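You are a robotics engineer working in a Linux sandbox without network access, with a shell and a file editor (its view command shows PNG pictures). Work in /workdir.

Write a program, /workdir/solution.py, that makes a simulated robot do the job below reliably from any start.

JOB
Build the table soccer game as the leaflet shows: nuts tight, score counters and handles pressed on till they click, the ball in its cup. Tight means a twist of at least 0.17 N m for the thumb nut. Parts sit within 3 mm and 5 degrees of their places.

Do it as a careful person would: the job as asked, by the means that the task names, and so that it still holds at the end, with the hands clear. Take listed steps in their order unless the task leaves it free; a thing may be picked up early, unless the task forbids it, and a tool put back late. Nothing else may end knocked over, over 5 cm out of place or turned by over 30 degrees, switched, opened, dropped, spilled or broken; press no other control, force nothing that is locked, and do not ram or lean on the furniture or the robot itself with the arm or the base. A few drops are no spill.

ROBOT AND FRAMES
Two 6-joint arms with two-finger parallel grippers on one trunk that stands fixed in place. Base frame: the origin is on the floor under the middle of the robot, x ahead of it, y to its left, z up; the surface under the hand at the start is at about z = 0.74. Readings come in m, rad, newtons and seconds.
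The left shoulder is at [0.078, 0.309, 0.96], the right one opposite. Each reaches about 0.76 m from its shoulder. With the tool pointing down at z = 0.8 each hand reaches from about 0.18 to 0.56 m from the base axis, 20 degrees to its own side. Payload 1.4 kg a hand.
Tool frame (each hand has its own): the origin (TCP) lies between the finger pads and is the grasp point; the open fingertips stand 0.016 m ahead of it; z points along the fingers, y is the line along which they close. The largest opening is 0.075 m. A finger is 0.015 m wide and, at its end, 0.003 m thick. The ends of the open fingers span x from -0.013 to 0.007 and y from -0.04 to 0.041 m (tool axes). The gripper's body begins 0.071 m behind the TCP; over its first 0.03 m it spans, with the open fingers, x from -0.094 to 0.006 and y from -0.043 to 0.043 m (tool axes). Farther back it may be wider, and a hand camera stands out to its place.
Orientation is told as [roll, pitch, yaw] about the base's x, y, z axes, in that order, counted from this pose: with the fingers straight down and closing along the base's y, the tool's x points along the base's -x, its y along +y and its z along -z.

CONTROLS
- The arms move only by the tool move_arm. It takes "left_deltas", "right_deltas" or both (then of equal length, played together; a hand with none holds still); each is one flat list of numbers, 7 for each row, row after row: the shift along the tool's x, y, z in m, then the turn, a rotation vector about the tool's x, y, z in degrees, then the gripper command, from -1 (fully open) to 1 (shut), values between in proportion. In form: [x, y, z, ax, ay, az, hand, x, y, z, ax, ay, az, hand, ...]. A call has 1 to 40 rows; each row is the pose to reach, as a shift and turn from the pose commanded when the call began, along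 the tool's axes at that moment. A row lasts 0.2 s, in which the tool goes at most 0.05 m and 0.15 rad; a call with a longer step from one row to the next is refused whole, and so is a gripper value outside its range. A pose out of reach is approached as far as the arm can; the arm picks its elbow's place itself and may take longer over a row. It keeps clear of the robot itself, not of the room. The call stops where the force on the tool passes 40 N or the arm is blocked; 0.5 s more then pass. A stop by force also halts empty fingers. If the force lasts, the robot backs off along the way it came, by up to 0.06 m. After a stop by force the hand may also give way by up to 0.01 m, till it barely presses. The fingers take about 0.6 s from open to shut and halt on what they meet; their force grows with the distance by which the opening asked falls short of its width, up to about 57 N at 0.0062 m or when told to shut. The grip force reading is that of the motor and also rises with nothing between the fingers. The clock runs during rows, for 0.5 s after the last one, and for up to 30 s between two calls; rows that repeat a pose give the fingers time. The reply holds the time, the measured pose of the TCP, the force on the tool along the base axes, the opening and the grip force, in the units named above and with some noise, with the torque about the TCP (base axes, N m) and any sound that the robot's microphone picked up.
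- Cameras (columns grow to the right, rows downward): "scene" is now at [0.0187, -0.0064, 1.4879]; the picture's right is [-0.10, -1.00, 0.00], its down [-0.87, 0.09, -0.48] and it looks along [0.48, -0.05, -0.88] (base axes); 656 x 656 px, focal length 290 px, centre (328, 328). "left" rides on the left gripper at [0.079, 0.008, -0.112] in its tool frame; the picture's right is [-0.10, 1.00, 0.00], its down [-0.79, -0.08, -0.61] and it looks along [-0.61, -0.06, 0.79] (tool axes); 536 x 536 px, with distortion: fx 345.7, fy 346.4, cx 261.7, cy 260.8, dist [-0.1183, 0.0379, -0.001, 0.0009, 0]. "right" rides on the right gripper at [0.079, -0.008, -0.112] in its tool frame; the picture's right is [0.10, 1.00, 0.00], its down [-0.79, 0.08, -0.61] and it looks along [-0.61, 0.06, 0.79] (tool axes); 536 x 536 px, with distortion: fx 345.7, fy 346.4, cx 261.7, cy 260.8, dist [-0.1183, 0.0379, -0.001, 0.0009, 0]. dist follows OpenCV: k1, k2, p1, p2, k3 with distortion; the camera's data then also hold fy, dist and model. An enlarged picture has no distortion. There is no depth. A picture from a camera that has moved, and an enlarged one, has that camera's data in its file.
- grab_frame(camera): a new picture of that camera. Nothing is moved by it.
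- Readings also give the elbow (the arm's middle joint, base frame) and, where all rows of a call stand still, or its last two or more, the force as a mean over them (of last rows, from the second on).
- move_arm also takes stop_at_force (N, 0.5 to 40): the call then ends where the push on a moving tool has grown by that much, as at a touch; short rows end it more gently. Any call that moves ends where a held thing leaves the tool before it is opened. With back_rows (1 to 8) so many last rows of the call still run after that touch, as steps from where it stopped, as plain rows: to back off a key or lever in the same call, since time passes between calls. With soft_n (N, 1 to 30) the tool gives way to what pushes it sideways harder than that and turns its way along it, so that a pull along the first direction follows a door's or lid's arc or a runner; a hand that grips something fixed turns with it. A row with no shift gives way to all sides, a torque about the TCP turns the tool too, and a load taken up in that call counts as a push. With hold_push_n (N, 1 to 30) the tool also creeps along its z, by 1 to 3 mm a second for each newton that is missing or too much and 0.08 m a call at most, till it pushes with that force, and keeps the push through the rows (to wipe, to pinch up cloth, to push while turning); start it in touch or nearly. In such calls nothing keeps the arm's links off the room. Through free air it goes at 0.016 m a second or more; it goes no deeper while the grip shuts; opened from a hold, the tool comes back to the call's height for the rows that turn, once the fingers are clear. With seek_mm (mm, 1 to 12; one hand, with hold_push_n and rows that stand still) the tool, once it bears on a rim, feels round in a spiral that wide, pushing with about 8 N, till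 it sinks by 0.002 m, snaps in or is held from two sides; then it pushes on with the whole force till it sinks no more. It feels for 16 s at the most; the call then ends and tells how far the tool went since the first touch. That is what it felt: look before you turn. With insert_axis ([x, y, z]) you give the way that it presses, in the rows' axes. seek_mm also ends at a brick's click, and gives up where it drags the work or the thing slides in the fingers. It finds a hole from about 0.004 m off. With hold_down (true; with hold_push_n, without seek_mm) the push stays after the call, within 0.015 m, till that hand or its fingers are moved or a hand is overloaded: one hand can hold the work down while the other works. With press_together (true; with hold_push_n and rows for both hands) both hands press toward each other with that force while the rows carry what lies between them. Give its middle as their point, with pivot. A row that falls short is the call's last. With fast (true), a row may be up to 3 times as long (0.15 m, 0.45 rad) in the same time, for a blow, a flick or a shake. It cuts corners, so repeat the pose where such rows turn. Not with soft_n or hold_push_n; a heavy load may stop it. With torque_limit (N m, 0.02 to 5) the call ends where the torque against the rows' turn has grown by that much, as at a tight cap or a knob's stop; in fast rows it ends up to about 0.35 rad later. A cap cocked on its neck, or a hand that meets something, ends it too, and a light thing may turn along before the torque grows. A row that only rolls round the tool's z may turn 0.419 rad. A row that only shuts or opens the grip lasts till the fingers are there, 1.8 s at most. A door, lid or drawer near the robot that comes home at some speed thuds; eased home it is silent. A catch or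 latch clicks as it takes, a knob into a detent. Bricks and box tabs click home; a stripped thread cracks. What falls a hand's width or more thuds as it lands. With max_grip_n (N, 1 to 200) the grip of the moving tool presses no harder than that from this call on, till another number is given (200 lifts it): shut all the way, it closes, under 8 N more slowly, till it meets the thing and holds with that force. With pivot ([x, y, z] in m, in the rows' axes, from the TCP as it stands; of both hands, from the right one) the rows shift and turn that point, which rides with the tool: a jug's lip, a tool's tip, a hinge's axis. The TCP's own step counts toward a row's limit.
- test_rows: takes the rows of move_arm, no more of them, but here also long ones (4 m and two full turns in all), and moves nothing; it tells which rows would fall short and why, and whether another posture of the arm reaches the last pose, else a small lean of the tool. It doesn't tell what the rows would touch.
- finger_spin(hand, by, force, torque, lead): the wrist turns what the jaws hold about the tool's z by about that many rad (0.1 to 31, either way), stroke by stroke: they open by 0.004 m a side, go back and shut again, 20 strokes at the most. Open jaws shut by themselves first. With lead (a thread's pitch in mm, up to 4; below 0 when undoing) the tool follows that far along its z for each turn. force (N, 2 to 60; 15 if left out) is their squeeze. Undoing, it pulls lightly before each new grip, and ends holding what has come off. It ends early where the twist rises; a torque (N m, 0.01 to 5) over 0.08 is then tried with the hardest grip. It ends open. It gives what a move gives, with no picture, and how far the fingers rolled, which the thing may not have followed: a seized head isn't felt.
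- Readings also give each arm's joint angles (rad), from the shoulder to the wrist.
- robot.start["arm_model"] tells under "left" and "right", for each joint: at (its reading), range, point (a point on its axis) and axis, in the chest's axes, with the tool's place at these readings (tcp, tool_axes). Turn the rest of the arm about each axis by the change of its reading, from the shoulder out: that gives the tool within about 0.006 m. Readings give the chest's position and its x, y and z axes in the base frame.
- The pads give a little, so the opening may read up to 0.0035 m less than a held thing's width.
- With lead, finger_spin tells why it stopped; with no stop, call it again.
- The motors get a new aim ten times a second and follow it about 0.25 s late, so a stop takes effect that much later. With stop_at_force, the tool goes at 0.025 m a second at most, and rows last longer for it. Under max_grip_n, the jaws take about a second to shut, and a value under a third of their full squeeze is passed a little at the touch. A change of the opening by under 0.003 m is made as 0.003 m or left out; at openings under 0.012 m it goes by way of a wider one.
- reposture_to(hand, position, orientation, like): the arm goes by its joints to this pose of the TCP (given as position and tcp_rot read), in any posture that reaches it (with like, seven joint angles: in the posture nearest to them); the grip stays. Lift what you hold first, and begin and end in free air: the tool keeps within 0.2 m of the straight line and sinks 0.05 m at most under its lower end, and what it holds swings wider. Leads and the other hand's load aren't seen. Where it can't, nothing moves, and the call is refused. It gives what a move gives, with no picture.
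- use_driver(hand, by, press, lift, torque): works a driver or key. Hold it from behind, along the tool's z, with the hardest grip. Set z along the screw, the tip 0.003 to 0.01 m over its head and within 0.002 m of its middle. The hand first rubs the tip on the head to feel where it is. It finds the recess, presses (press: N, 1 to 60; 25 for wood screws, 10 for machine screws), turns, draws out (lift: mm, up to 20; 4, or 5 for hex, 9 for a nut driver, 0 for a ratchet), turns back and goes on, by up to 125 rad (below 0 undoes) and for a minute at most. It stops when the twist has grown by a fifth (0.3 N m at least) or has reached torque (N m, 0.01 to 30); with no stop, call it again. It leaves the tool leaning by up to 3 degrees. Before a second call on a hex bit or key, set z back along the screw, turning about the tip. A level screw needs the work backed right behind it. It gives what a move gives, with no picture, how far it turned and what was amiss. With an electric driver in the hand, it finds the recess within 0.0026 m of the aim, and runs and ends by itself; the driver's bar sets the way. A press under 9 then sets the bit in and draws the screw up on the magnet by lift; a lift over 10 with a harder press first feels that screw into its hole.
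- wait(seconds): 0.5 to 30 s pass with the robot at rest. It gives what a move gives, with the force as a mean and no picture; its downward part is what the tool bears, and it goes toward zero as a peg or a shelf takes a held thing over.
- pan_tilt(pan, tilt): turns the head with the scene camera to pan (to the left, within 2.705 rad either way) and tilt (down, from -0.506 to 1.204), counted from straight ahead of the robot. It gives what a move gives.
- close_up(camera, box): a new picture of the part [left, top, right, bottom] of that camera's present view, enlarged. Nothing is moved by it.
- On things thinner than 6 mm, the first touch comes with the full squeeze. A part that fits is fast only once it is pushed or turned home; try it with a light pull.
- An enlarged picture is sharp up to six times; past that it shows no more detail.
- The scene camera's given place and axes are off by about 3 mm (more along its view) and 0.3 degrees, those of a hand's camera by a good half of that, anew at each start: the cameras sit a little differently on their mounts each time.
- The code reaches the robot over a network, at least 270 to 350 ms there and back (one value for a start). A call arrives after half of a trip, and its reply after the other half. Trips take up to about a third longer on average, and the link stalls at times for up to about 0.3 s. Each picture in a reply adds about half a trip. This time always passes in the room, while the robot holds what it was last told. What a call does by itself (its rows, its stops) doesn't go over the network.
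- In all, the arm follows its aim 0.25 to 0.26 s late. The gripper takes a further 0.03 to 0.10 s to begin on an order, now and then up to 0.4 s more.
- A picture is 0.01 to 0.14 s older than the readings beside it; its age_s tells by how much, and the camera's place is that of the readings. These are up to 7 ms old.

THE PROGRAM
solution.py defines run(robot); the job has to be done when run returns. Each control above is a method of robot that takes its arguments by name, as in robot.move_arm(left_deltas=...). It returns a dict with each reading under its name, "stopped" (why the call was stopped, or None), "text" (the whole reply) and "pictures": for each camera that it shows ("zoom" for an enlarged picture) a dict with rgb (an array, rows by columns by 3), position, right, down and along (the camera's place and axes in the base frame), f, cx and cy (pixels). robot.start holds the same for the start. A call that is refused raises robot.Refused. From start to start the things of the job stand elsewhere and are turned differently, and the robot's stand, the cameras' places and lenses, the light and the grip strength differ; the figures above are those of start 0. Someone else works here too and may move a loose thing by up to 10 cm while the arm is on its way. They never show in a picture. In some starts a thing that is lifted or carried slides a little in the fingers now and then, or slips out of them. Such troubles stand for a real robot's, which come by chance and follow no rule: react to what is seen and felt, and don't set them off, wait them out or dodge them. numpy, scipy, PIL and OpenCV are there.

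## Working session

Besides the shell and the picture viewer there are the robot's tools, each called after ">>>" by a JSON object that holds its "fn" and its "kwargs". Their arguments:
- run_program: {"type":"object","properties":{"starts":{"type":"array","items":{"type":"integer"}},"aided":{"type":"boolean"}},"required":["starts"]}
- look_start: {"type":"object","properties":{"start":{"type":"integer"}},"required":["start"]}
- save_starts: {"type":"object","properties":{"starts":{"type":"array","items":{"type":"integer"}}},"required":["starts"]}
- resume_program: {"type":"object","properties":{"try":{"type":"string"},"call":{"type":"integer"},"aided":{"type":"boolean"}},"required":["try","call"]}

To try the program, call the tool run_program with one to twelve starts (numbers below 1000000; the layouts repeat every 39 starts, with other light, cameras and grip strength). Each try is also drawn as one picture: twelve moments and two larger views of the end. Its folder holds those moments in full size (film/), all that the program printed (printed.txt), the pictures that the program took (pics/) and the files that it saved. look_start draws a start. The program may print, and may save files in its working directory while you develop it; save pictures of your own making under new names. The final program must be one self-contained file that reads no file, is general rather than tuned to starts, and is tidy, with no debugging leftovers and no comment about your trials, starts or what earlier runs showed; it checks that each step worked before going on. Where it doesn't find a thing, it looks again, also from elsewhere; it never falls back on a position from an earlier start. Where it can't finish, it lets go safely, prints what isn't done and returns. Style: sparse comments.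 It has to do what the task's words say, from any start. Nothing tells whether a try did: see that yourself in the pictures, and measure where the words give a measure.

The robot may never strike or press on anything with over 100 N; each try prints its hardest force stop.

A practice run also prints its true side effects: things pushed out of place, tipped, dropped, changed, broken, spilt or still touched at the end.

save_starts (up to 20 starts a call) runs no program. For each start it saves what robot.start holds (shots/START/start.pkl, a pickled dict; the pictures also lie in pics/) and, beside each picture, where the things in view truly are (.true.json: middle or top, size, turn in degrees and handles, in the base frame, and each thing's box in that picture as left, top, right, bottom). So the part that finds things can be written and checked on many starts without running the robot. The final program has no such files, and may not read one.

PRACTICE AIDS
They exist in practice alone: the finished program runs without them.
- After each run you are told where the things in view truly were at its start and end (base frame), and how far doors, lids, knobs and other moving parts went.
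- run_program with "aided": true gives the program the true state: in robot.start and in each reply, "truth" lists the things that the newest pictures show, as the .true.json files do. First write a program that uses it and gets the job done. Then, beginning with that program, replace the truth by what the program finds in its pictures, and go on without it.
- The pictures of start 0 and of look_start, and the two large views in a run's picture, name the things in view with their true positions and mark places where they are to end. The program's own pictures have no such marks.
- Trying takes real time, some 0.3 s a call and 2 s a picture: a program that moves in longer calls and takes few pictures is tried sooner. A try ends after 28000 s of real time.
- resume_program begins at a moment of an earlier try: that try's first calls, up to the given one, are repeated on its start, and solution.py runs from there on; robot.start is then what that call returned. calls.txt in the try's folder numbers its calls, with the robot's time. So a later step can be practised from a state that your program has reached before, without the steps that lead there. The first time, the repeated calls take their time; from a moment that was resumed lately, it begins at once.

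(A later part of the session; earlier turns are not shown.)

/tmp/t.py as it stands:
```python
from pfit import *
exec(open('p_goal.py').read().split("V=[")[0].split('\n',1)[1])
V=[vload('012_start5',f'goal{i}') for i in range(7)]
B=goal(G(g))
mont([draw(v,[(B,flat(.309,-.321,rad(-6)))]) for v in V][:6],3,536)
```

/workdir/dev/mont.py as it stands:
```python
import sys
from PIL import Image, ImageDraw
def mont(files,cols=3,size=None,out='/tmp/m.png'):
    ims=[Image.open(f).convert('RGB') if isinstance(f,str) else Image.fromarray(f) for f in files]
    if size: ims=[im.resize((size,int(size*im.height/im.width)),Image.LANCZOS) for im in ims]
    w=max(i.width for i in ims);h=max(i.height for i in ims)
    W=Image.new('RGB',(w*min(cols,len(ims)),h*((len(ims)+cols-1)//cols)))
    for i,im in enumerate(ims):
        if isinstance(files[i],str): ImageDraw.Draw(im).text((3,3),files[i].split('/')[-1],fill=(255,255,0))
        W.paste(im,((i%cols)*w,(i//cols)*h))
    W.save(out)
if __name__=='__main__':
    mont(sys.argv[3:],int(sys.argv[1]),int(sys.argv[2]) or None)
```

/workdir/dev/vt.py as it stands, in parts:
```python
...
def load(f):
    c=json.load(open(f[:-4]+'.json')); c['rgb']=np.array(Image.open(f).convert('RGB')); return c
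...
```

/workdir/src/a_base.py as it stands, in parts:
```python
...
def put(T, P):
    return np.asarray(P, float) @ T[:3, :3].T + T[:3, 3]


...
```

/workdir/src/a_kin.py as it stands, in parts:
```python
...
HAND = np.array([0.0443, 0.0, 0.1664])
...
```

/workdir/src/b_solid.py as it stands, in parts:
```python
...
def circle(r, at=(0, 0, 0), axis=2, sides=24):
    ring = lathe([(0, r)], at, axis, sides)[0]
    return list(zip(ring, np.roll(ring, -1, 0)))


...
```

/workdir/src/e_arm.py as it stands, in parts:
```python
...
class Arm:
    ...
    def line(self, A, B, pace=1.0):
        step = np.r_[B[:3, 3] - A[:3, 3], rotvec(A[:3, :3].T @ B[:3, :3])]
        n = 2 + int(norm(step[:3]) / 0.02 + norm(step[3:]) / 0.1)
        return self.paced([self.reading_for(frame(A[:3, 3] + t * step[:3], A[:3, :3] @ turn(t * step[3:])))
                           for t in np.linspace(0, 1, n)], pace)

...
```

```bash
cd /workdir && cat src/i_plan.py src/j_hands.py
```

```text
# ---------------------------------------------------------------- choosing grips and stopovers

class Hop:
    """One carry: the hand, its pose on the thing, the openings at either end, and where the thing goes.

    stop counts among the stopovers and is negative at the end of the way; cost is that of the whole way.
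    """

    def __init__(self, arm, grasp, width, openings, pose, stop, cost):
        self.arm, self.grasp, self.width, self.openings = arm, grasp, width, openings
        self.pose, self.stop, self.cost = pose, stop, cost


def tilt_of(T):
    return np.degrees(np.arccos(np.clip(-T[..., 2, 2], -1, 1)))


def efforts(arms, kind, poses):
    """For each pose of a thing, and each arm and grip in turn: how awkward that is, or inf."""
    costs = np.full((len(poses), len(arms), len(kind.grasps)), np.inf, np.float32)
    lowest = np.array([put(G, hand_at(round(width / MM) + 6).corners) for G, width in zip(kind.grasps, kind.widths)])
    attitudes, group = np.unique(np.round(poses[:, 2], 4) + 0.0, axis=0, return_inverse=True)
    for k, up in enumerate(attitudes):
        level = np.abs(kind.grasps[:, :3, 1] @ up[:3]) < 0.1
        usable = np.flatnonzero(level & ((lowest @ up[:3]).min(1) + up[3] > TABLE + 1.2 * MM))
        rows = np.flatnonzero(group.ravel() == k)
        for part in np.array_split(rows, 1 + len(rows) * len(usable) // 30000):
            W = poses[part, None] @ kind.grasps[usable]
            for a, arm in enumerate(arms):
                slack = arm.slack(W)
                cost = kind.costs[usable] + (tilt_of(W) / 35) ** 2 + 0.6 * np.exp(-np.maximum(slack, 0) / 0.08)
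                costs[part[:, None], a, usable] = np.where((slack > 0.035) & roomy(arm.side, W), cost, np.inf)
    return costs.reshape(len(poses), -1)


def widest(room, W, width):
    """The opening with which the hand fits round a thing here, and what the lack of space costs."""
    for margin, cost in ((16, 0), (10, 0.4), (6, 1)):
        opening = min(round(width / MM) + margin, 75)
        clear = room.around(hand_at(opening), W)
        if clear > 1.5 * MM:
            return opening * MM, cost + 0.5 * (clear < 4 * MM)
    return None, np.inf


def route(arms, room, thing, ends, stops=None, lean=50):
    """The first carry on the easiest way to one of the ends, or None.

    ends: poses and their costs. stops: poses to set it down in on the way, those it then lies in, and their costs.
    """
    kind, count = thing.kind, len(ends[0])
    stops = stops or (np.zeros((0, 4, 4)), np.zeros((0, 4, 4)), np.zeros(0))
    start = thing.pose if thing.base else kind.settled(thing.pose)
    places = np.r_[[start], stops[1]], np.r_[ends[0], stops[0]]
    take, give = costs = [efforts(arms, kind, poses) for poses in places]
    give[:count][np.tile(tilt_of(places[1][:count, None] @ kind.grasps) > lean, len(arms))] = np.inf
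    openings = {}
    while len(openings) < 2500:
        value = np.r_[ends[1], np.full(len(stops[2]), np.inf)].astype(np.float32)
        for _ in range(5 if len(stops[2]) else 1):
            onward = give + value[:, None]
            total = take + onward.min(0) + 2
            value[count:] = total[1:].min(1) + stops[2]
        if np.isinf(total[0].min()):
            return None
        chain, at = [], 0
        while not chain or at > 0:
            grip = total[at].argmin()
            to = onward[:, grip].argmin()
            chain += [(0, at, grip), (1, to, grip)]
            at = to - count + 1
        worse = 0
        for key in chain:
            if key not in openings:
                side, node, grip = key
                g = grip % len(kind.grasps)
                openings[key], extra = widest(room, places[side][node] @ kind.grasps[g], kind.widths[g])
                costs[side][node, grip] += extra
                worse += extra
        if not worse:
            _, to, grip = chain[1]
            a, g = divmod(grip, len(kind.grasps))
            log("route", kind.name, len(chain) // 2, "hops", round(float(total[0].min()), 1), arms[a].side, len(openings), "checks", places[1][to][:2, 3] * 1000,
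                "tilts", tilt_of(start @ kind.grasps[g]).round(), tilt_of(places[1][to] @ kind.grasps[g]).round())
            return Hop(arms[a], kind.grasps[g], kind.widths[g], [openings[key] for key in chain[:2]], places[1][to], to - count, total[0].min())


def free_spots(kind, taken):
    """Ways to set a thing down clear of the taken cells: as placed, as it then lies, and how cramped."""
    space, rng = distance_from(taken), np.random.default_rng(0)
    P = GROUND[48:190:6, 70:440:6].reshape(-1, 3)
    P = P[space[cells(P)] > 0.015]
    outline = kind.body.p[::max(len(kind.body.p) // 60, 1)]
    placed = np.array([flat(0, 0, rad(yaw), 0) @ poise for yaw in range(0, 360, 15) for poise in kind.poises])
    lying = np.array([shifted(kind.settled(T), -Z * TABLE) for T in placed])
    way, at = rng.integers(len(placed), size=20000), rng.integers(len(P), size=20000)
    clear = space[cells(np.array([put(T, outline) for T in lying])[way] + P[at, None])].min(1)
    best = np.argsort(-np.minimum(clear, 0.04) - 0.025 * rng.random(len(clear)))[:160000 // len(kind.grasps)]
    best = best[clear[best] > 0.012]
    placed, lying = placed[way[best]], lying[way[best]]
    placed[:, :3, 3] += P[at[best]]
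    lying[:, :3, 3] += P[at[best]]
    return placed, lying, np.maximum(0.04 - clear[best], 0) * 40 + 3 * norm(placed[:, 2, :3] - lying[:, 2, :3], axis=1)


# ---------------------------------------------------------------- handling things

def hollow(kind, view, T, end, others):
    """Whether the goal's side or the handle's end that faces the camera is the open one; None if it is hidden."""
    if kind is GOAL:
        P = np.array([(15 * end, y, z) for y in range(-16, 17, 2) for z in range(-18, -3)])
    else:
        P = lathe([(31 * end, r) for r in (1, 1.7, 2.4, 3, 5.5, 6.2, 7)], axis=1).reshape(-1, 3)
    P = put(T, P * MM)
    if view.shows(P, others).mean() < 0.9:
        return None
    rg, gb, light = ratios(view.sample(view.pixels(P)))
    if kind is GOAL:
        return np.median(rg + gb) > 0.2 * np.percentile(light, 90) / np.percentile(light, 20)
    return np.percentile(light[:64], 20) < 0.68 * np.median(light[64:])


class Hands(Scene):
    """Finding, taking, carrying and setting down."""

    def taken(self, *but):
        return footprint(self.bodies(*but)) | ~self.table | (self.heights > 0)

    def measure(self, thing, views, spread, T=None):
        """Fits a thing's pose. Its apparent size, which blur and shadows falsify, counts for little."""
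        T = thing.pose if T is None else T
        ray = T[:3, :3].T @ (T[:3, 3] - views[0].pose[:3, 3]) * 0.35 * MM / thing.kind.radius
        wide = spread + np.pad(np.outer(ray, ray), (0, 3))
        others = self.bodies(thing)
        found = fit(views, thing.body, T, wide, others, thing.kind.tint, 0.4)
        likeness = views[0].likeness(thing.kind, found.pose, others)
        edges, found.score = found.score, np.sqrt(found.score * min(likeness / 0.7, 1))
        found.pose = nudge(T, spread @ np.linalg.solve(wide, gap(T, found.pose)))
        log("  fit", thing.kind.name, mmd(gap(T, found.pose)), round(found.score, 2), '=', round(edges, 2), round(likeness, 2), round(found.count))
        return found

    def check(self, thing, views):
        """Whether a thing at rest shows about where it should; its pose is then corrected."""
        racked = thing.kind in RODS and thing.base is not None
        for mm in (2.5, 8):
            spread = resting(thing.pose, mm, mm * (thing.kind.yaws > 1) * min(0.04 / thing.kind.radius, 1), 1.2)
            found = self.measure(thing, views, spread + racked * loose(0, [0, 2 * mm, 0]))
            if found.score > 0.58:
                roll = gap(thing.pose, found.pose)[4] * racked
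                thing.move(nudge(found.pose, [0, 0, 0, 0, -roll, 0]), thing.base)
                return True
        return False

    def hunt(self, kind, around):
        """Searches ever farther from a point for a thing of this kind that is not yet known."""
        for radius in (0.05, 0.14, 0.3, 1.5):
            wanted = (norm(CELLS - around[:2], axis=2) < radius) & (distance_from(self.table) < 0.02) & (REACH < 0.8)
            views = []
            for arm in sorted(self.arms, key=lambda arm: norm(BASE[arm.side] - around)):
                for view in self.sweep(arm, wanted, 10, views, 0.25 if radius < 0.1 else 0.31):
                    views.append(view)
                    added = self.collect(Chart(views[-3:], self.bodies()), {kind: 1})
                    if added:
                        return added[0]
        raise Trouble(f"a {kind.name} was not found")

    def recover(self, thing):
        around = thing.pose[:3, 3]
        self.things.remove(thing)
        self.hunt(thing.kind, around)

    def face(self, thing):
        """Looks from the side to learn which way round a goal or a handle lies."""
        axis, middle, room = int(thing.kind is HANDLE), thing.pose[:3, 3], self.room()
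        yaws = np.degrees(np.arctan2(*thing.pose[1::-1, axis])) + np.array([0, -20, 20, -40, 40])
        offers = [(arm, T) for distance in (0.22, 0.3) for arm in sorted(self.arms, key=lambda arm: norm(BASE[arm.side] - middle))
                  for T in arm.viewpoints(middle, distance, (45, 55), np.r_[yaws, yaws + 180])]
        offers = ((arm, T) for arm, T in offers if room.around(hand_at(75), T) > 0.015 and self.headroom(T, hand_at(75).corners) > -0.07)
        for arm, T in itertools.islice(offers, 0, 30, 5):
            arm.opening = OPEN
            self.travel(arm, T)
            view = self.look(arm, thing.box(0.015))
            if not self.check(thing, [view]):
                break
            end = np.sign(put(inv(thing.pose), view.pose[:3, 3])[axis])
            opened = hollow(thing.kind, view, thing.pose, end, self.bodies(thing))
            log("  face", thing.kind.name, end, opened)
            if opened is not None:
                thing.move(thing.pose @ frame(R=HALF["z"]) if opened == (end > 0) else thing.pose, thing.base)
                thing.faced = True
                return
        self.recover(thing)

    def take(self, thing, hop):
        """Grips a thing. False if it lay elsewhere than thought, so that the grip has to be chosen anew."""
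        arm, planned = hop.arm, thing.pose
        arm.opening = OPEN
        self.travel(arm, arm.lifted(planned @ hop.grasp, 0.06))
        if not self.check(thing, [self.look(arm, thing.box(0.02))]):
            self.recover(thing)
            return False
        if norm(thing.box() - put(planned, put(inv(thing.pose), thing.box())), axis=1).max() > 0.008:
            return False
        arm.opening = hop.openings[0]
        play, rise = (arm.opening - hop.width) / 2, put(thing.pose, thing.body.corners)[:, 2].max() + 0.003
        rise = max(rise - put(thing.pose @ hop.grasp, hand_at(75).corners)[:, 2].min(), 0.008)
        arm.glide(arm.lifted(thing.pose @ hop.grasp, rise + 0.009), 0.7, rest=0)
        bias = np.zeros(3)
        for attempt in range(6):
            W = shifted(thing.pose @ hop.grasp, Z * rise)
            arm.peck(shifted(W, -bias), -Z, 0)
            miss = arm.pose[:3, 3] - W[:3, 3]
            bias += 0.8 * miss
            self.check(thing, [self.look(arm, thing.box(0.01))])
            miss = gap(shifted(thing.pose @ hop.grasp, Z * rise), arm.pose)
            log("  hover", mmd(miss))
            if abs(miss[1]) < max(play - 0.002, 0.0008) and abs(miss[0]) < 0.0025:
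                break
        W = thing.pose @ hop.grasp
        drop = arm.pose[2, 3] - W[2, 3]
        arm.follow(arm.line(arm.pose, shifted(arm.pose, -Z * drop), 0.2), 2)
        log("  at grasp", mmd(gap(W, arm.pose)))
        if arm.pose[2, 3] - W[2, 3] > 0.004:
            self.let_go(arm, arm.opening)
            return False
        arm.opening = 0
        arm.send([(arm.aim + arm.q) / 2], max_grip_n=thing.kind.squeeze)
        arm.grip(0)
        log("  width", arm.width * 1000, hop.width * 1000, mmd(gap(W, arm.pose)))
        if not hop.width - 0.005 < arm.width < hop.width + 0.003:
            self.let_go(arm, hop.openings[0])
            return False
        slid = gap(np.eye(4), inv(arm.pose) @ W) * [1, 0, 1, 0, 1, 0]
        thing.move(arm.pose @ nudge(np.eye(4), slid) @ inv(hop.grasp), arm)
        thing.gripped = thing.local
        return True

    def let_go(self, arm, opening):
        arm.relax()
        arm.grip(opening)
        arm.glide(arm.lifted(arm.pose, 0.035), 0.4, rest=0)

    def feel(self, thing, views):
        """Measures how a thing sits in the hand."""
        arm = thing.base
        if arm.width < 0.002:
            raise Trouble(f"the {thing.kind.name} was dropped")
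        pinch = inv(thing.gripped) @ frame(PAD)
        J = np.kron(np.eye(2), pinch[:3, :3])
        J[:3, 3:] = np.cross(np.eye(3), pinch[:3, 3]) @ pinch[:3, :3]
        near, far = (J @ loose([mm, 1, mm], [0.7, degrees, 1]) @ J.T for mm, degrees in ((1.5, 1.5), (5, 6)))
        found = self.measure(thing, views, near, arm.pose @ thing.gripped)
        if found.score < 0.7:
            slipped = self.measure(thing, views, far)
            if slipped.score > found.score + 0.06:
                found, thing.gripped = slipped, inv(arm.pose) @ slipped.pose
        if found.score > 0.45:
            thing.move(found.pose, arm)

    def lay(self, thing, hop):
        arm = hop.arm
        self.travel(arm, arm.lifted(hop.pose @ inv(thing.local), 0.02))
        self.feel(thing, [self.look(arm, thing.box(0.005))])
        arm.glide(shifted(hop.pose @ inv(thing.local), -Z * MM), 0.25, free=False)
        log("  laid", mmd(gap(hop.pose, thing.pose)))
        thing.move(thing.kind.settled(thing.pose))
        self.let_go(arm, hop.openings[1])

    def haul(self, arm, poses, force):
        """Drags what the hand bears on; what the load holds back is added to the commands."""
        arm.ramp(arm.aim + arm.effort(arm.q, force))
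        for T in poses:
            if not arm.ramp(arm.reading_for(T) + arm.aim - arm.q, 3):
                break
        arm.relax()

    # ------------------------------------------------------------ fitting parts into the case

    def sight(self, arm, thing):
        """Measures the case, and a thing in the hand, in the same pictures."""
        views = [self.look(arm), self.look(arm, thing.box(0.02))]
        for mm in (1.5, 8):
            found = self.measure(self.case, views, loose(mm, [0.4, 0.4, mm / 3]))
            if found.score > 0.72:
                self.case.move(found.pose)
                break
        if thing.base is arm:
            self.feel(thing, views[::-1])
        return views

    def enter(self, thing, seat, local):
        """Pecks at a seat till the thing in the hand has found its way in."""
        arm, bias = thing.base, np.zeros(3)
        self.sight(arm, thing)
        for attempt in range(14):
            way = self.case.pose[:3, :3] @ seat.way
            round_about = seat.play * min(max(attempt - 3, 0), 2) / 2 * turn(way * 2.4 * attempt) @ self.case.pose[:3, 0]
            W = shifted(self.case.pose @ local, round_about - way * seat.depth) @ inv(thing.local)
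            depth = seat.catch + 0.003 if attempt else -0.003
            arm.peck(shifted(W, -bias), way, depth)
            miss = arm.pose[:3, 3] - W[:3, 3]
            bias += 0.7 * (miss - way * (miss @ way))
            self.sight(arm, thing)
            sunk = (thing.pose[:3, 3] - put(self.case.pose, local[:3, 3])) @ way + seat.depth
            log("  peck", attempt, "sunk", round(sunk * 1000, 1), "track", miss * 1000, "off", mmd(gap(self.case.pose @ local, thing.pose)))
            if sunk > seat.catch:
                return
        raise Trouble(f"the {thing.kind.name} did not go in")

    def lower(self, thing, T, force=3.0):
        """Slides the thing in the hand down to a pose, and shakes it where it sticks."""
        arm = thing.base
        for attempt in range(4):
            left = thing.pose[2, 3] - T[2, 3]
            log("  lower", round(left * 1000, 1))
            if attempt and left < 0.0012:
                return
            W = T @ inv(thing.local)
            aims = arm.leading(arm.line(arm.pose, W, 0.12))
            push = arm.effort(arm.q, -Z * force * (attempt + 1) / 2)
            shake = [RUN_UP * 0.6 * attempt * np.array([1, 0, 0, 0, 1, 1]) * s for s in (1, 1, -1, -1, 1, 1, -1, -1, 0) if attempt]
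            arm.send(aims + [aims[-1] + push + s for s in shake + [0, 0]])
```

```bash
cd /workdir && cat src/k_job.py; for f in build rec ck x3 go fv tq env; do echo "#### $f"; cat dev/$f.py; done
```

```text
# ---------------------------------------------------------------- the job

class Seat:
    """A part's place in the case: how far the part slides into it, how far it must have come to count as
    entered, and how widely the opening is searched for."""

    def __init__(self, name, kind, place, yaw, depth, catch, play=1.5, lean=35):
        self.name, self.kind, self.lean, self.way = name, kind, lean, -Z
        self.local = frame(np.array(place) * MM + Z * FEET * MM, turn(Z * rad(yaw)))
        self.depth, self.catch, self.play = depth * MM, catch * MM, play * MM
        self.thing = None


def slot(kind, x, yaw):
    return Seat(kind.name, kind, (x, 0, 50), yaw, 7, 4.5)


def between(A, B, t):
    return frame(A[:3, 3] + t * (B[:3, 3] - A[:3, 3]), A[:3, :3] @ turn(t * rotvec(A[:3, :3].T @ B[:3, :3])))


class Job(Hands):
    def __init__(self, robot):
        super().__init__(robot)
        self.lay_out()

    def lay_out(self):
        self.goals = [Seat("goal", GOAL, (x, 0, 30), yaw, 44, 3.5) for x, yaw in ((-154.3, 180), (154.3, 0))]
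        self.rods = [slot(RODS[2], -100, 0), slot(RODS[3], 34, 0), slot(RODS[0], -34, 180), slot(RODS[1], 100, 180)]
        self.rails = [Seat("side rail", RAIL, (0, y, 60), 0, 24, 4) for y in (89, -89)]

    def loose_parts(self, kind=None):
        seated = [seat.thing for seat in self.seats()]
        return [t for t in self.things if t not in seated and t.kind in (*LOOSE, *RODS) and kind in (None, t.kind)]

    def seats(self):
        return self.goals + self.rods + self.rails

    def swept(self, T):
        return footprint([(CASE.body, between(self.case.pose, T, t)) for t in np.linspace(0, 1, 6)])

    def stand(self):
        """Where the case should stand, feet on the table, for the arms to reach it all with little to clear away."""
        start, offers = self.case.pose, []
        flip = np.pi * (start[0, 0] < 0)
        for x, y, yaw in itertools.product(np.arange(0.33, 0.47, 0.0075), np.arange(-0.3, -0.05, 0.01), rad(range(-10, 61, 5))):
            T = flat(x, y, yaw)
            reach = norm(put(T, [(0.132, 0.089, 0), (0.132, -0.089, 0), (0.154, 0, 0), (-0.154, 0, 0), (-0.132, -0.089, 0)])[:, :2]
                         - BASE["right"][:2], axis=1)
            left = norm((put(T, (-0.034, 0.028, 0)) - BASE["left"])[:2])
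            if self.table[cells(put(T, [(-0.13, 0.075, 0), (-0.13, -0.075, 0)]))].all():
                cost = np.exp([(reach.max() - 0.5) / 0.012, (0.19 - reach.min()) / 0.012, (left - 0.56) / 0.02]).sum()
                offers.append((cost + 2 * yaw ** 2, flat(x, y, yaw + flip)))
        best = np.inf, start
        for cost, T in sorted(offers, key=lambda offer: offer[0]):
            if cost > best[0]:
                break
            barred = self.barred(T)
            cost += sum({RING: 30, RAIL: 1.5}.get(t.kind, 0.7) for t in self.loose_parts() if barred[cells(put(t.pose, t.body.p))].any())
            best = min(best, (cost, T), key=lambda offer: offer[0])
        log("stand", best[0], best[1][:2, 3] * 1000, np.degrees(yaw_of(best[1])), len(offers))
        return best[1]

    def barred(self, T):
        return (distance_from(self.swept(T)) < 0.01) | (distance_from(footprint([(CASE.body, T)])) < 0.02)

    def bring_case(self):
        T = self.stand()
        barred = self.barred(T)
        for _ in range(20):
            in_way = [t for t in self.loose_parts() if t.kind is not RING and barred[cells(put(t.pose, t.body.p))].any()]
            if not in_way:
                break
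            thing = in_way[0]
            placed, _, costs = free_spots(thing.kind, self.taken(thing) | barred)
            hop = route(self.arms, self.room(thing), thing, (placed, costs + 4 * norm(placed[:, :2, 3] - (0.36, -0.3), axis=1)))
            if self.take(thing, hop):
                self.lay(thing, hop)
        case = self.case
        for _ in range(3):
            hop = route([self.right], self.room(case), case, (T[None], [0]), lean=25)
            if self.take(case, hop):
                break
        arm, start = hop.arm, case.pose
        steps = int(norm(gap(start, T)[:3]) / 0.015 + abs(gap(start, T)[5]) / 0.06) + 1
        poses = [shifted(between(start, T, min(t / steps, 1)), Z * MM) @ inv(case.local) for t in range(1, steps + 3)]
        self.haul(arm, poses, 3 * unit(poses[0][:3, 3] - arm.pose[:3, 3]))
        case.move(CASE.settled(case.pose))
        self.let_go(arm, 0.03)
        self.travel(arm, arm.viewpoints(case.pose[:3, 3], 0.3)[0])
        found = self.measure(case, [self.look(arm)], resting(case.pose, 8, 4))
        case.move(CASE.settled(found.pose))
        log("case off", mmd(gap(T, case.pose)))

    def stopovers(self, thing):
        """Where a thing may be set down on its way: a rod in the empty slots, the rest on the table."""
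        if thing.kind not in RODS:
            return [], free_spots(thing.kind, self.taken(thing))
        used = [t.local[0, 3] / MM for t in self.things if t.kind in RODS and t.base is self.case and t is not thing]
        slots = [slot(thing.kind, x, yaw) for x in SLOTS for yaw in (0, 180) if all(abs(x - u) > 10 for u in used)]
        poses = self.case.pose @ np.array([seat.local for seat in slots])
        return slots, (poses, poses, np.ones(len(slots)))

    def mount(self, seat):
        """Brings a part of the right kind to its seat, in as many carries as it takes."""
        for _ in range(12):
            offers = []
            for thing in self.loose_parts(seat.kind):
                if not thing.faced:
                    self.face(thing)
                    break
                ends = CASE.settled(self.case.pose) @ seat.local @ np.array(seat.kind.twins)
                slots, stops = self.stopovers(thing)
                hop = route(self.arms, self.room(thing), thing, (ends, np.zeros(len(ends))), stops, seat.lean)
                if hop:
                    offers.append((hop, thing, slots))
            else:
                if not offers:
                    raise Trouble(f"no {seat.name} can be brought to its place")
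                hop, thing, slots = min(offers, key=lambda offer: offer[0].cost)
                if not self.take(thing, hop):
                    continue
                if hop.stop < 0:
                    self.insert(thing, seat, hop)
                    seat.thing = thing
                    return
                if slots:
                    self.insert(thing, slots[hop.stop], hop)
                else:
                    self.lay(thing, hop)
        raise Trouble(f"the {seat.name} could not be fitted")

    def insert(self, thing, seat, hop):
        arm = hop.arm
        local = min((seat.local @ S for S in seat.kind.twins), key=lambda local: norm(gap(self.case.pose @ local, hop.pose)))
        self.travel(arm, arm.lifted(self.case.pose @ local @ inv(thing.local), seat.depth + 0.012))
        self.enter(thing, seat, local)
        self.lower(thing, self.case.pose @ local)
        thing.move(thing.pose, self.case)
        self.let_go(arm, hop.openings[1])
        views = self.sight(arm, thing)
        found = self.measure(thing, views[::-1], loose(1.5, 1.5), self.case.pose @ local)
        thing.move(found.pose, self.case)
        log("seated", seat.name, mmd(gap(local, thing.local)))


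#### build
import sys,glob
src=''.join(open(f).read() for f in sorted(glob.glob('/workdir/src/*.py')))
for f in sys.argv[1:]: src+=open(f'/workdir/dev/{f}.py').read()
open('/workdir/solution.py','w').write(src)
compile(src,'solution.py','exec')
print(len(src.splitlines()),'lines')
#### rec


# ======================== dev recorder
import pickle, time as _time, traceback
np.set_printoptions(precision=2, suppress=True, linewidth=190)


class Tape:
    def __init__(s, robot):
        s.r, s.start, s.Refused, s.n, s.t = robot, robot.start, robot.Refused, 0, 0.0
        s.f = getattr(robot, 'replay', False) is not True; s.k = 0
        s.keep('start', {}, robot.start); _TAPE[0] = s

    def keep(s, name, k, r, rgb=False):
        if s.f:
            if isinstance(r, dict):
                r = dict(r, pictures={c: {a: b for a, b in p.items() if a != 'rgb' or rgb} for c, p in r.get('pictures', {}).items()})
            with open(f'tape{s.k // 150:02d}.pkl', 'ab') as f: pickle.dump((name, k, r), f)
            s.k += 1

    def __getattr__(s, name):
        def call(**k):
            try:
                r = getattr(s.r, name)(**k)
            except s.Refused as e:
                s.keep(name, k, str(e)); log('REFUSED', name, e); raise
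            s.n += 1; s.t = r.get('time', s.t); s.keep(name, k, r)
            if r.get('stopped'): log('STOPPED', name, r['stopped'])
            if 'out of reach' in r.get('text', ''): log([l for l in r['text'].split('\n') if 'out of reach' in l])
            for key in r:
                if 'sound' in key or 'heard' in key: log(key, r[key])
            return r
        return call


def mmd(g): return np.r_[np.asarray(g[:3]) * 1000, np.degrees(g[3:])]
def truth(r, name): return [t for t in r.get('truth', []) if name in t['name']]
_TAPE = [None]
def log(*a):
    t = _TAPE[0]
    if t is not None and t.f:
        with open('log.txt', 'a') as f: print(f'[{t.n} {t.t:.0f}s]', *a, file=f)
    else: print(*a)
#### ck


# ======================== dev checkpoints
import os, sys
def _named():
    g = globals(); out = {}
    for k in [*LOOSE, *RODS, CASE, RACK]: out['K' + k.name] = k; out['B' + k.name] = k.body
    out['KFULL'] = FULL_RACK; out['BFULL'] = FULL_RACK.body
    for n in ('Thing', 'Scene', 'Arm', 'Calibration', 'View', 'Body', 'Hands', 'Planner', 'Job', 'Seat'):
        if n in g: out['C' + n] = g[n]
    return out
def save_state(S, name, album=False):
    ids = {id(v): k for k, v in _named().items()}; ids[id(S.left.robot)] = 'robot'
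    class P(pickle.Pickler):
        def persistent_id(s, o): return ids.get(id(o))
    keep = S.album
    if not album: S.album = []
    with open(name, 'wb') as f: P(f).dump(S.__dict__)
    S.album = keep
def load_state(S, robot, name):
    names = dict(_named(), robot=robot)
    class U(pickle.Unpickler):
        def persistent_load(s, k): return names[k]
    S.__dict__.update(U(open(name, 'rb')).load()); return S
def checkpoint(S, album=False):
    t = _TAPE[0]
    save_state(S, f'state{t.n:04d}.pkl', album); log('CHECKPOINT', t.n)


_measure = Hands.measure
def _logged_measure(self, thing, views, spread, T=None):
    T0 = thing.pose if T is None else T
    found = _measure(self, thing, views, spread, T)
    t = _TAPE[0]
    if t is not None and t.f:
        vs = []
        for v in views:
            new = not hasattr(v, 'vid')
            if new: v.vid = (t.n, id(v))
            vs.append(dict(vid=v.vid, pose=v.pose, f=v.f, centre=v.centre, width=v.arm.width, tool=v.arm.pose_at(v.q),
                           jpg=cv2.imencode('.jpg', v.image[..., ::-1], [1, 96])[1] if new else None))
        with open('fits.pkl', 'ab') as f:
            pickle.dump(dict(n=t.n, kind=thing.kind.name, views=vs, T0=T0, spread=spread, pose=found.pose, score=found.score,
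                             others=[(o.kind.name, o.pose) for o in self.things if o is not thing]), f)
    return found
Hands.measure = _logged_measure
#### x3
def run(robot):
    robot = Tape(robot)
    S = Job(robot); S.survey(); checkpoint(S, True); S.bring_case(); checkpoint(S)
    for seat in S.seats():
        S.mount(seat); checkpoint(S)
#### go
# go.py STATEFILE 'code' : builds a resume program
import sys,subprocess
open('/workdir/dev/_cfg.py','w').write(f"FROM={sys.argv[1]!r}\nTODO={sys.argv[2]!r}\n")
subprocess.run(['python3','/workdir/dev/build.py','rec','ck','_cfg','x7'])
#### fv
# fv.py RUN size n[:kind[:view]] ... : overlays of logged fits (cyan result)
from env import *
F=fits(sys.argv[1]); ims=[]
for a in sys.argv[3:]:
    a=a.split(':')+['','']; rs=[r for r in F if r['n']==int(a[0])]
    r=[r for r in rs if a[1] in r['kind']][-1]; v=mkview(r['views'][int(a[2] or 0)])
    items=[(KINDS[r['kind']].body,r['pose'])]+[(CASE.body,q['pose']) for q in rs if q['kind']=='case' and r['kind']!='case'][-1:]
    im=draw(v,items,1.5); cv2.putText(im,f"{r['n']} {r['score']:.2f}",(5,25),0,.9,(255,255,0),2); ims.append(im)
mont(ims,max(1,1560//int(sys.argv[2])),int(sys.argv[2]))
#### tq
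# tq.py RUN from to : print calls
from env import *
T=tape('/workdir/runs/'+sys.argv[1]); a,b=int(sys.argv[2]),int(sys.argv[3])
for i in range(a,min(b+1,len(T))):
    n,k,r=T[i]
    if n=='close_up' or isinstance(r,str): print(i,n); continue
    for s in ('left','right'):
        if s+'_deltas' in k or k.get('hand')==s:
            d=np.reshape(k.get(s+'_deltas',np.zeros(7)),(-1,7))
            print(i,n[:6],s[0],len(d),'t %.1f'%r['time'],'d',d[-1,:3]*1000,d[-1,3:6],'q',np.degrees(np.array(r[s+'_joint angles'])[[0,1,3,4,5,6]]),'p',np.array(r[s+'_position'])*1000,'F',r[s+'_contact_force'],'w',r[s+'_grip_width'],{x:y for x,y in k.items() if 'deltas' not in x and x not in('like','position','orientation')} or '')
#### env
import sys,glob,json,pickle,os,time
sys.path.insert(0,'/workdir/dev')
from PIL import Image
from mont import mont
for _f in sorted(glob.glob('/workdir/src/*.py'))+['/workdir/dev/rec.py','/workdir/dev/ck.py']: exec(compile(open(_f).read(),_f,'exec'))
def tape(d):
    out=[]
    for g in sorted(glob.glob(d+'/tape*.pkl')):
        f=open(g,'rb')
        while True:
            try: out.append(pickle.load(f))
            except Exception: break
    for c,p in out[0][2]['pictures'].items():
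        if os.path.exists(f'{d}/pics/000_{c}.png'): p['rgb']=np.array(Image.open(f'{d}/pics/000_{c}.png').convert('RGB'))
    pics=iter(sorted((p for p in glob.glob(d+'/pics/*_zoom.png')),key=lambda p:int(os.path.basename(p).split('_')[0])))
    for name,k,r in out:
        if name=='close_up' and isinstance(r,dict): r['pictures']['zoom']['file']=next(pics,None)
    return out
def rgb(p): return dict(p,rgb=np.array(Image.open(p['file']).convert('RGB')))
class End(BaseException): pass
class Replay:
    replay=True
    class Refused(Exception): pass
    def __init__(s,d,stop=None): s.T=tape(d); s.start=s.T[0][2]; s.i=0; s.stop=stop; s.warned=False
    def __getattr__(s,name):
        def call(**k):
            s.i+=1
            if s.i>=len(s.T) or s.i==s.stop: raise End()
            n,k0,r=s.T[s.i]
            if n!=name: print('DIVERGED at',s.i,n,name); raise End()
            if isinstance(r,str): raise s.Refused(r)
            if n=='close_up': r=dict(r,pictures={'zoom':rgb(r['pictures']['zoom'])})
            return r
        return call
def draw(view,items,k=1):
    im=cv2.resize(view.image,None,fx=k,fy=k,interpolation=cv2.INTER_CUBIC)
    for n,(B,T) in enumerate(items):
        i,_=B.seen(put(inv(T),view.pose[:3,3])); i=i[put(inv(view.pose)@T,B.p[i])[:,2]>0.02]
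        a=(view.pixels(put(T,B.p[i]-B.dir[i]*B.length[i,None]*.3))+.5)*k-.5; b=(view.pixels(put(T,B.p[i]+B.dir[i]*B.length[i,None]*.3))+.5)*k-.5
        for p,q in zip(a,b):
            if np.abs(np.r_[p,q]).max()<5000: cv2.line(im,tuple((p*16).astype(int)),tuple((q*16).astype(int)),[(0,255,255),(255,0,255),(255,255,0)][n%3],1,cv2.LINE_AA,4)
    return im
class Fake:
    replay=True
    class Refused(Exception): pass
    def __init__(s,start): s.start=start
def state(f,cls=None):
    cls=cls or globals().get('Job',Scene); return load_state(cls.__new__(cls),Fake(None),f if f[0]=='/' else '/workdir/runs/'+f)
def up(m,k=1.2): return cv2.resize(np.ascontiguousarray(np.uint8(np.clip(m,0,255))[::-1,::-1]),None,fx=k,fy=k)
def topview(S,k=1.2):
    im=np.zeros(GRID+(3,)); im[S.table]=(90,80,60); im[...,0]+=S.heights*650
    for t in S.things: im[footprint([(t.body,t.pose)])]={CASE:(0,120,0),RACK:(120,90,0),GOAL:(255,255,255),RAIL:(200,0,200),NUT:(0,255,255),HANDLE:(0,0,0),BALL:(255,200,0),RING:(150,150,150)}.get(t.kind,(255,60,60) if 'red' in t.kind.name else (60,60,255))
    return up(im,k)
KINDS={k.name:k for k in (*LOOSE,*RODS,CASE,RACK)}
def fits(run):
    out=[]; jp={}; f=open(f'/workdir/runs/{run}/fits.pkl','rb')
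    while True:
        try: r=pickle.load(f)
        except Exception: return out
        for v in r['views']: v['jpg']=jp.setdefault(v['vid'],v['jpg'])
        out.append(r)
def mkview(d):
    v=View.__new__(View); v.image=np.ascontiguousarray(cv2.imdecode(d['jpg'],1)[...,::-1]); v.pose,v.f,v.centre=d['pose'],d['f'],d['centre']; v.size=np.array(v.image.shape[1::-1])
    v.screens=[(hand_at(round(d['width']/MM),False),inv(v.pose)@d['tool'],2*MM)]; return v
```

```bash
cd /workdir && cat dev/x7.py; cat dev/t.py; cat dev/x8.py; ls start0 start0/pics shots | head -60; cat runs/021_start8/log.txt | cut -c1-170 | sed -n 1,60p
```

```text
def run(robot):
    robot = Tape(robot)
    S = load_state(Job.__new__(Job), robot, '/workdir/runs/' + FROM)
    robot.n = int(FROM[-8:-4])
    old = {k: [s.thing for s in v] for k, v in S.__dict__.items() if isinstance(v, list) and v and isinstance(v[0], Seat)}
    S.lay_out()
    for k, v in old.items():
        for seat, thing in zip(getattr(S, k), v): seat.thing = thing
    try:
        exec(TODO, globals(), dict(S=S, L=S.left, R=S.right, robot=robot))
    except Exception:
        log(traceback.format_exc()); print(traceback.format_exc()[-600:])
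from env import *
import re, matplotlib
matplotlib.use('Agg'); import matplotlib.pyplot as plt
rec=pickle.load(open('/workdir/runs/022_start8/rec.pkl','rb')); D=[]; why={}
for side,Ts,txt in rec:
    m=re.search(r'\(row (\d+): ([^;]*);',txt)
    why[m[2] if m else None]=why.get(m[2] if m else None,0)+1
    if not m: D.append((side,Ts[-1],Ts[-1],False)); continue
    k=int(m[1])-1
    if k>0: D.append((side,Ts[k-1],Ts[k],'body' in m[2]))
print(why)
pickle.dump(D,open('/tmp/D.pkl','wb'))
fig,ax=plt.subplots(2,3,figsize=(16,10))
for a,(nm,p) in zip(ax.T,(('tcp',(0,0,0)),('body',(-.0443,0,-.09)),('wrist',-HAND))):
    P=np.array([put(T,p) for s,_,T,b in D if b]); Q=np.array([put(T,p) for s,T,_,b in D if not b])
    a[0].scatter(P[:,1],P[:,0],c=P[:,2],s=12); a[0].scatter(Q[:,1],Q[:,0],c='r',s=3); a[0].set_title(nm); a[0].grid(); a[1].scatter(P[:,2],P[:,0],c=np.abs(P[:,1]),s=12); a[1].grid()
plt.tight_layout(); plt.savefig('/tmp/m.png',dpi=85)
import re
def run(robot):
    S = Scene(robot); rng = np.random.default_rng(0); rec = []
    for arm, s in ((S.right, -1), (S.left, 1)):
        S.park(S.other(arm)); S.travel(arm, frame((.36, s * .2, .9), DOWN))
        T0 = links(arm.side, arm.aim)[2]
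        for k in range(330 if s < 0 else 130):
            y, z = s * rng.uniform(-.08, .45), rng.choice([.755, .775, .8, .83, .87])
            az = np.arctan2(y - s * .3, .18)
            R = turn(Z * (az + rng.uniform(-1.9, 1.9))) @ turn(Y * rad(rng.choice([0, 0, rng.uniform(-35, 45)]))) @ DOWN
            Ts = [frame((x, y, z), R) for x in np.arange(.34, .1, -.008)]
            if arm.slack(Ts[0]) < .05: continue
            st = np.array([gap(T0, T) for T in Ts])
            try: r = robot.test_rows(**{arm.side + '_deltas': np.c_[st[:, :3], np.degrees(st[:, 3:]), -np.ones(len(st))].ravel().tolist()})
            except robot.Refused as e: print(e); continue
            rec.append((arm.side, Ts, r['text']))
    pickle.dump(rec, open('rec.pkl', 'wb'))
shots:
0
1
10
11
12
13
14
15
16
17
18
19
2
20
21
22
23
24
25
26
3
4
5
6
7
8
9

start0:
pics

start0/pics:
000_left.json
000_left.png
000_right.json
000_right.png
000_scene.json
000_scene.png
[108 227s]   fit goal [ 0.11 -0.18 -0.53  0.41 -0.22 -0.  ] 0.68 = 0.48 0.68 99
[108 227s]   face goal 1.0 False
[108 227s] route goal 1 hops 2.0 right 2 checks [ 209.68 -178.95] tilts 0.0 0.0
[110 232s]   fit goal [-1.22 -0.45 -0.43  0.03  0.32 -0.2 ] 0.75 = 0.57 0.85 118
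[110 232s]   face goal 1.0 False
[110 232s] route goal 1 hops 2.0 right 2 checks [ 209.68 -178.95] tilts 0.0 0.0
[110 232s] route goal 1 hops 2.0 right 2 checks [ 209.68 -178.95] tilts 0.0 0.0
[112 239s]   fit goal [-0.66 -2.06  0.16 -0.36  0.19  0.53] 0.8 = 0.65 0.98 99
[115 245s]   fit goal [-0.36 -0.63 -0.13 -0.04  0.08  0.02] 0.79 = 0.63 0.82 106
[115 245s]   hover [-0.24  0.93  0.58 -0.25  0.03  0.12]
[116 247s]   at grasp [-0.3   2.6   0.07 -0.62 -0.06  0.07]
[118 250s]   width 29.4 30.0 [-0.71  3.28  1.42 -0.48 -0.27 -0.  ]
[121 255s]   fit case [ 2.12  0.94  0.16  0.03 -0.14  0.29] 0.97 = 0.93 0.9 732
[121 255s]   fit goal [-0.16  2.15 -4.2   0.34  0.36  0.11] 0.56 = 0.48 0.45 119
[121 255s]   fit goal [-0.05  1.22 -5.7   0.34  0.35  0.16] 0.56 = 0.48 0.45 119
[124 259s]   fit case [-0.03  0.62  0.06  0.04 -0.01  0.15] 0.96 = 0.92 0.91 701
[124 259s]   fit goal [-0.2   2.12 -4.22  0.31  0.41  0.03] 0.54 = 0.48 0.42 119
[124 259s]   fit goal [ 0.06 -1.05 -1.64 -0.05  0.09 -0.08] 0.54 = 0.49 0.42 120
[124 259s]   peck 0 sunk -7.0 track [-0.41 -0.07  7.47] off [ 0.06 -0.64 50.96 -0.2   0.23  0.06]
[127 265s]   fit case [-0.25  0.43 -0.21 -0.02  0.07 -0.02] 0.96 = 0.92 0.9 679
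[127 265s]   fit goal [-0.26  2.16 -4.17  0.31  0.59  0.06] 0.53 = 0.46 0.43 109
[127 265s]   fit goal [-0.57 -0.77 -1.35  0.26  0.54 -1.24] 0.54 = 0.49 0.42 117
[127 265s]   peck 1 sunk 7.1 track [-0.94 -0.38 -6.88] off [ 1.13  0.36 36.92  0.22 -0.05  0.31]
[127 265s]   lower 36.9
[128 268s] ["right hand out of reach, approached as far as the arm can: row 7 (row 7: the arm would meet the robot's body; short by 0.005 m and 0.0 rad)"]
[128 268s]   lower 18.1
[129 270s] ["right hand out of reach, approached as far as the arm can: row 1 (row 1: the arm would meet the robot's body; short by 0.006 m and 0.017 rad)"]
[129 270s]   lower 18.1
[130 270s] ["right hand out of reach, approached as far as the arm can: row 1 (row 1: the arm would meet the robot's body; short by 0.006 m and 0.017 rad)"]
[130 270s]   lower 18.1
[131 272s] ["right hand out of reach, approached as far as the arm can: row 1 (row 1: the arm would meet the robot's body; short by 0.006 m and 0.017 rad)"]
[136 276s]   fit case [ 0.21 -2.22 -0.12  0.04  0.08 -0.37] 0.97 = 0.94 0.9 807
[136 276s]   fit goal [-0.2  -1.43 -0.79  0.12 -0.57 -0.1 ] 0.7 = 0.5 0.69 97
[136 276s] seated goal [-0.2  -1.43 -0.79  0.12 -0.57 -0.1 ]
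[136 276s] CHECKPOINT 136
[136 276s] route goal 1 hops 2.0 right 2 checks [ 515.68 -125.33] tilts 0.0 0.0
[140 284s]   fit goal [-0.05  0.54 -0.08 -0.07 -0.16 -0.08] 0.8 = 0.65 0.98 99
[143 291s]   fit goal [ 0.   -0.29  0.06 -0.   -0.   -0.04] 0.0 = 0.0 0.0 0
[143 291s]   fit goal [ 0.   -0.51  0.   -0.   -0.   -0.11] 0.0 = 0.0 0.0 0
[143 291s]   hover [-1.19 -0.53 -2.38  0.11 -0.26  0.2 ]
[144 294s]   at grasp [-1.48 -0.54 -1.86  0.05 -0.1   0.13]
[146 296s]   width 15.100000000000001 30.0 [-1.56 -0.6  -0.76  0.16 -0.09  0.12]
[149 300s] route goal 1 hops 2.0 right 2 checks [ 515.68 -125.33] tilts 0.0 0.0
[151 304s]   fit goal [ 0.   -0.28  0.04  0.   -0.   -0.01] 0.0 = 0.0 0.0 0
[151 304s]   fit goal [ 0.   -0.47  0.01  0.   -0.   -0.01] 0.0 = 0.0 0.0 0
[153 308s] found goal [ 628.64 -363.66] -59 0.37
[155 313s]   fit goal [-2.45 -0.18 -0.97  0.93 -0.3   2.04] 0.66 = 0.43 0.91 102
[155 313s]   face goal -1.0 False
[155 313s] route goal 1 hops 3.2 right 2 checks [ 515.68 -125.33] tilts 25.0 25.0
[157 318s]   fit goal [-1.42  0.96 -0.35  0.87 -0.38 -1.76] 0.79 = 0.62 0.98 110
[160 324s]   fit goal [ 2.06 -1.89  0.21  0.12 -0.01  0.31] 0.78 = 0.61 0.94 107
[160 324s]   hover [ 5.17  0.9   3.2  -0.06  0.46  0.49]
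[162 328s]   fit goal [ 0.53 -0.17 -0.06  0.01 -0.03  0.  ] 0.79 = 0.62 0.92 109
[162 328s]   hover [-1.11 -1.61 -1.42 -0.1   0.38  0.28]
[163 331s]   at grasp [ 1.68 -1.    1.22 -0.11  0.31  0.27]
[165 334s]   width 29.4 30.0 [ 3.21 -0.51  2.2  -0.26  0.69  0.4 ]
[168 341s]   fit case [-2.21  0.01 -0.03 -0.32  0.21  0.29] 0.94 = 0.89 0.79 670
[168 341s]   fit goal [ 0.03  0.16  0.2  -0.08  0.54  0.02] 0.79 = 0.63 0.8 163
[171 345s]   fit case [-0.61  0.05  0.34  0.01  0.14  0.06] 0.94 = 0.88 0.78 612
[171 345s]   fit goal [-0.11  0.18  0.24 -0.04  0.61 -0.17] 0.79 = 0.63 0.79 159
```

View /workdir/start0/pics/000_scene.png

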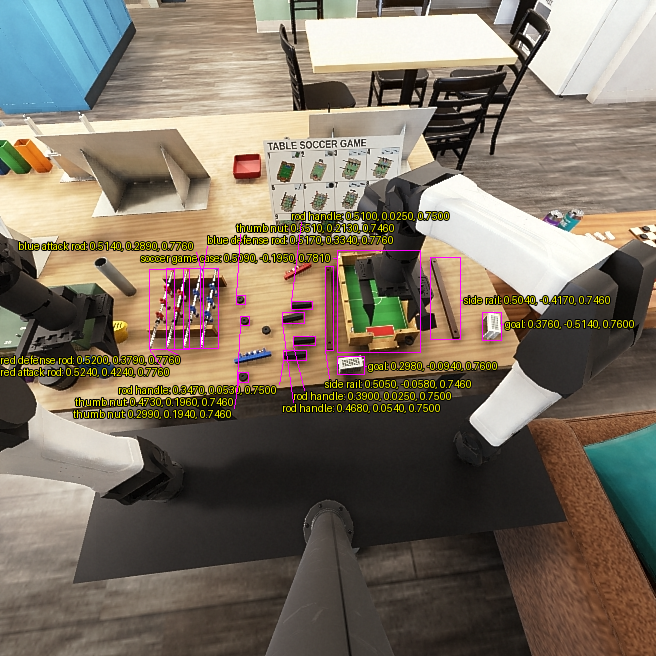

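```bash
cd /workdir/dev && cat > plot.py <<'EOF'
import numpy as np, cv2
def scatter(x,y,c=None,size=(520,420),title='',extra=None,lims=None):
    im=np.full((size[1],size[0],3),255,np.uint8); x=np.asarray(x,float); y=np.asarray(y,float)
    x0,x1,y0,y1=lims or (x.min(),x.max(),y.min(),y.max()); dx=(x1-x0)*.05+1e-9; dy=(y1-y0)*.05+1e-9; x0-=dx;x1+=dx;y0-=dy;y1+=dy
    f=lambda a,b:(int(45+(a-x0)/(x1-x0)*(size[0]-50)),int(size[1]-25-(b-y0)/(y1-y0)*(size[1]-45)))
    def ticks(a,b):
        s=10**np.floor(np.log10((b-a)/4)); s*=[1,2,5,10][np.searchsorted([1.5,3.5,7.5],(b-a)/4/s*.8)]
        return np.arange(np.ceil(a/s),b/s)*s
    for t in ticks(x0,x1): cv2.line(im,f(t,y0),f(t,y1),(225,)*3); cv2.putText(im,'%.4g'%t,(f(t,y0)[0]-12,size[1]-8),0,.38,(0,0,0))
    for t in ticks(y0,y1): cv2.line(im,f(x0,t),f(x1,t),(225,)*3); cv2.putText(im,'%.4g'%t,(2,f(x0,t)[1]+3),0,.38,(0,0,0))
    if c is None: col=[(0,0,200)]*len(x)
    else:
        c=np.asarray(c,float); col=cv2.applyColorMap(np.uint8((c-c.min())/(np.ptp(c)+1e-9)*255)[:,None],cv2.COLORMAP_JET)[:,0,::-1].tolist(); title+=' c[%.3g..%.3g]'%(c.min(),c.max())
    if extra is not None:
        for a,b in zip(*extra): cv2.circle(im,f(a,b),1,(120,120,120),-1)
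    for a,b,k in zip(x,y,col): cv2.circle(im,f(a,b),3,k,-1,cv2.LINE_AA)
    cv2.putText(im,title,(45,14),0,.45,(0,0,0)); return im
def sheet(ims,n,f='/tmp/m.png'):
    ims=ims+[np.full_like(ims[0],255)]*(-len(ims)%n)
    cv2.imwrite(f,np.vstack([np.hstack(ims[i:i+n]) for i in range(0,len(ims),n)])[...,::-1])
EOF
cat > t.py <<'EOF'
from env import *
from plot import *
import re
rec=pickle.load(open('/workdir/runs/022_start8/rec.pkl','rb')); D=[]; why={}
for side,Ts,txt in rec:
    m=re.search(r'\(row (\d+): ([^;]*);',txt)
    why[m[2] if m else None]=why.get(m[2] if m else None,0)+1
    if not m: D.append((side,Ts[-1],Ts[-1],False)); continue
    k=int(m[1])-1
    if k>0: D.append((side,Ts[k-1],Ts[k],'body' in m[2]))
print(why)
pickle.dump(D,open('/tmp/D.pkl','wb'))
A=[];B=[]
for nm,p in (('tcp',(0,0,0)),('body',(-.0443,0,-.09)),('wrist',-HAND)):
    P=np.array([put(T,p) for s,_,T,b in D if b]); Q=np.array([put(T,p) for s,T,_,b in D if not b])
    A.append(scatter(P[:,1],P[:,0],P[:,2],title=nm+' x over y',extra=(Q[:,1],Q[:,0]))); B.append(scatter(P[:,2],P[:,0],np.abs(P[:,1]),title='x over z'))
sheet(A+B,3)
EOF
OMP_NUM_THREADS=1 python3 t.py
```

```text
{"the arm would meet the robot's body": 438, 'joint 6 at its end (1 is at the shoulder)': 1}
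```

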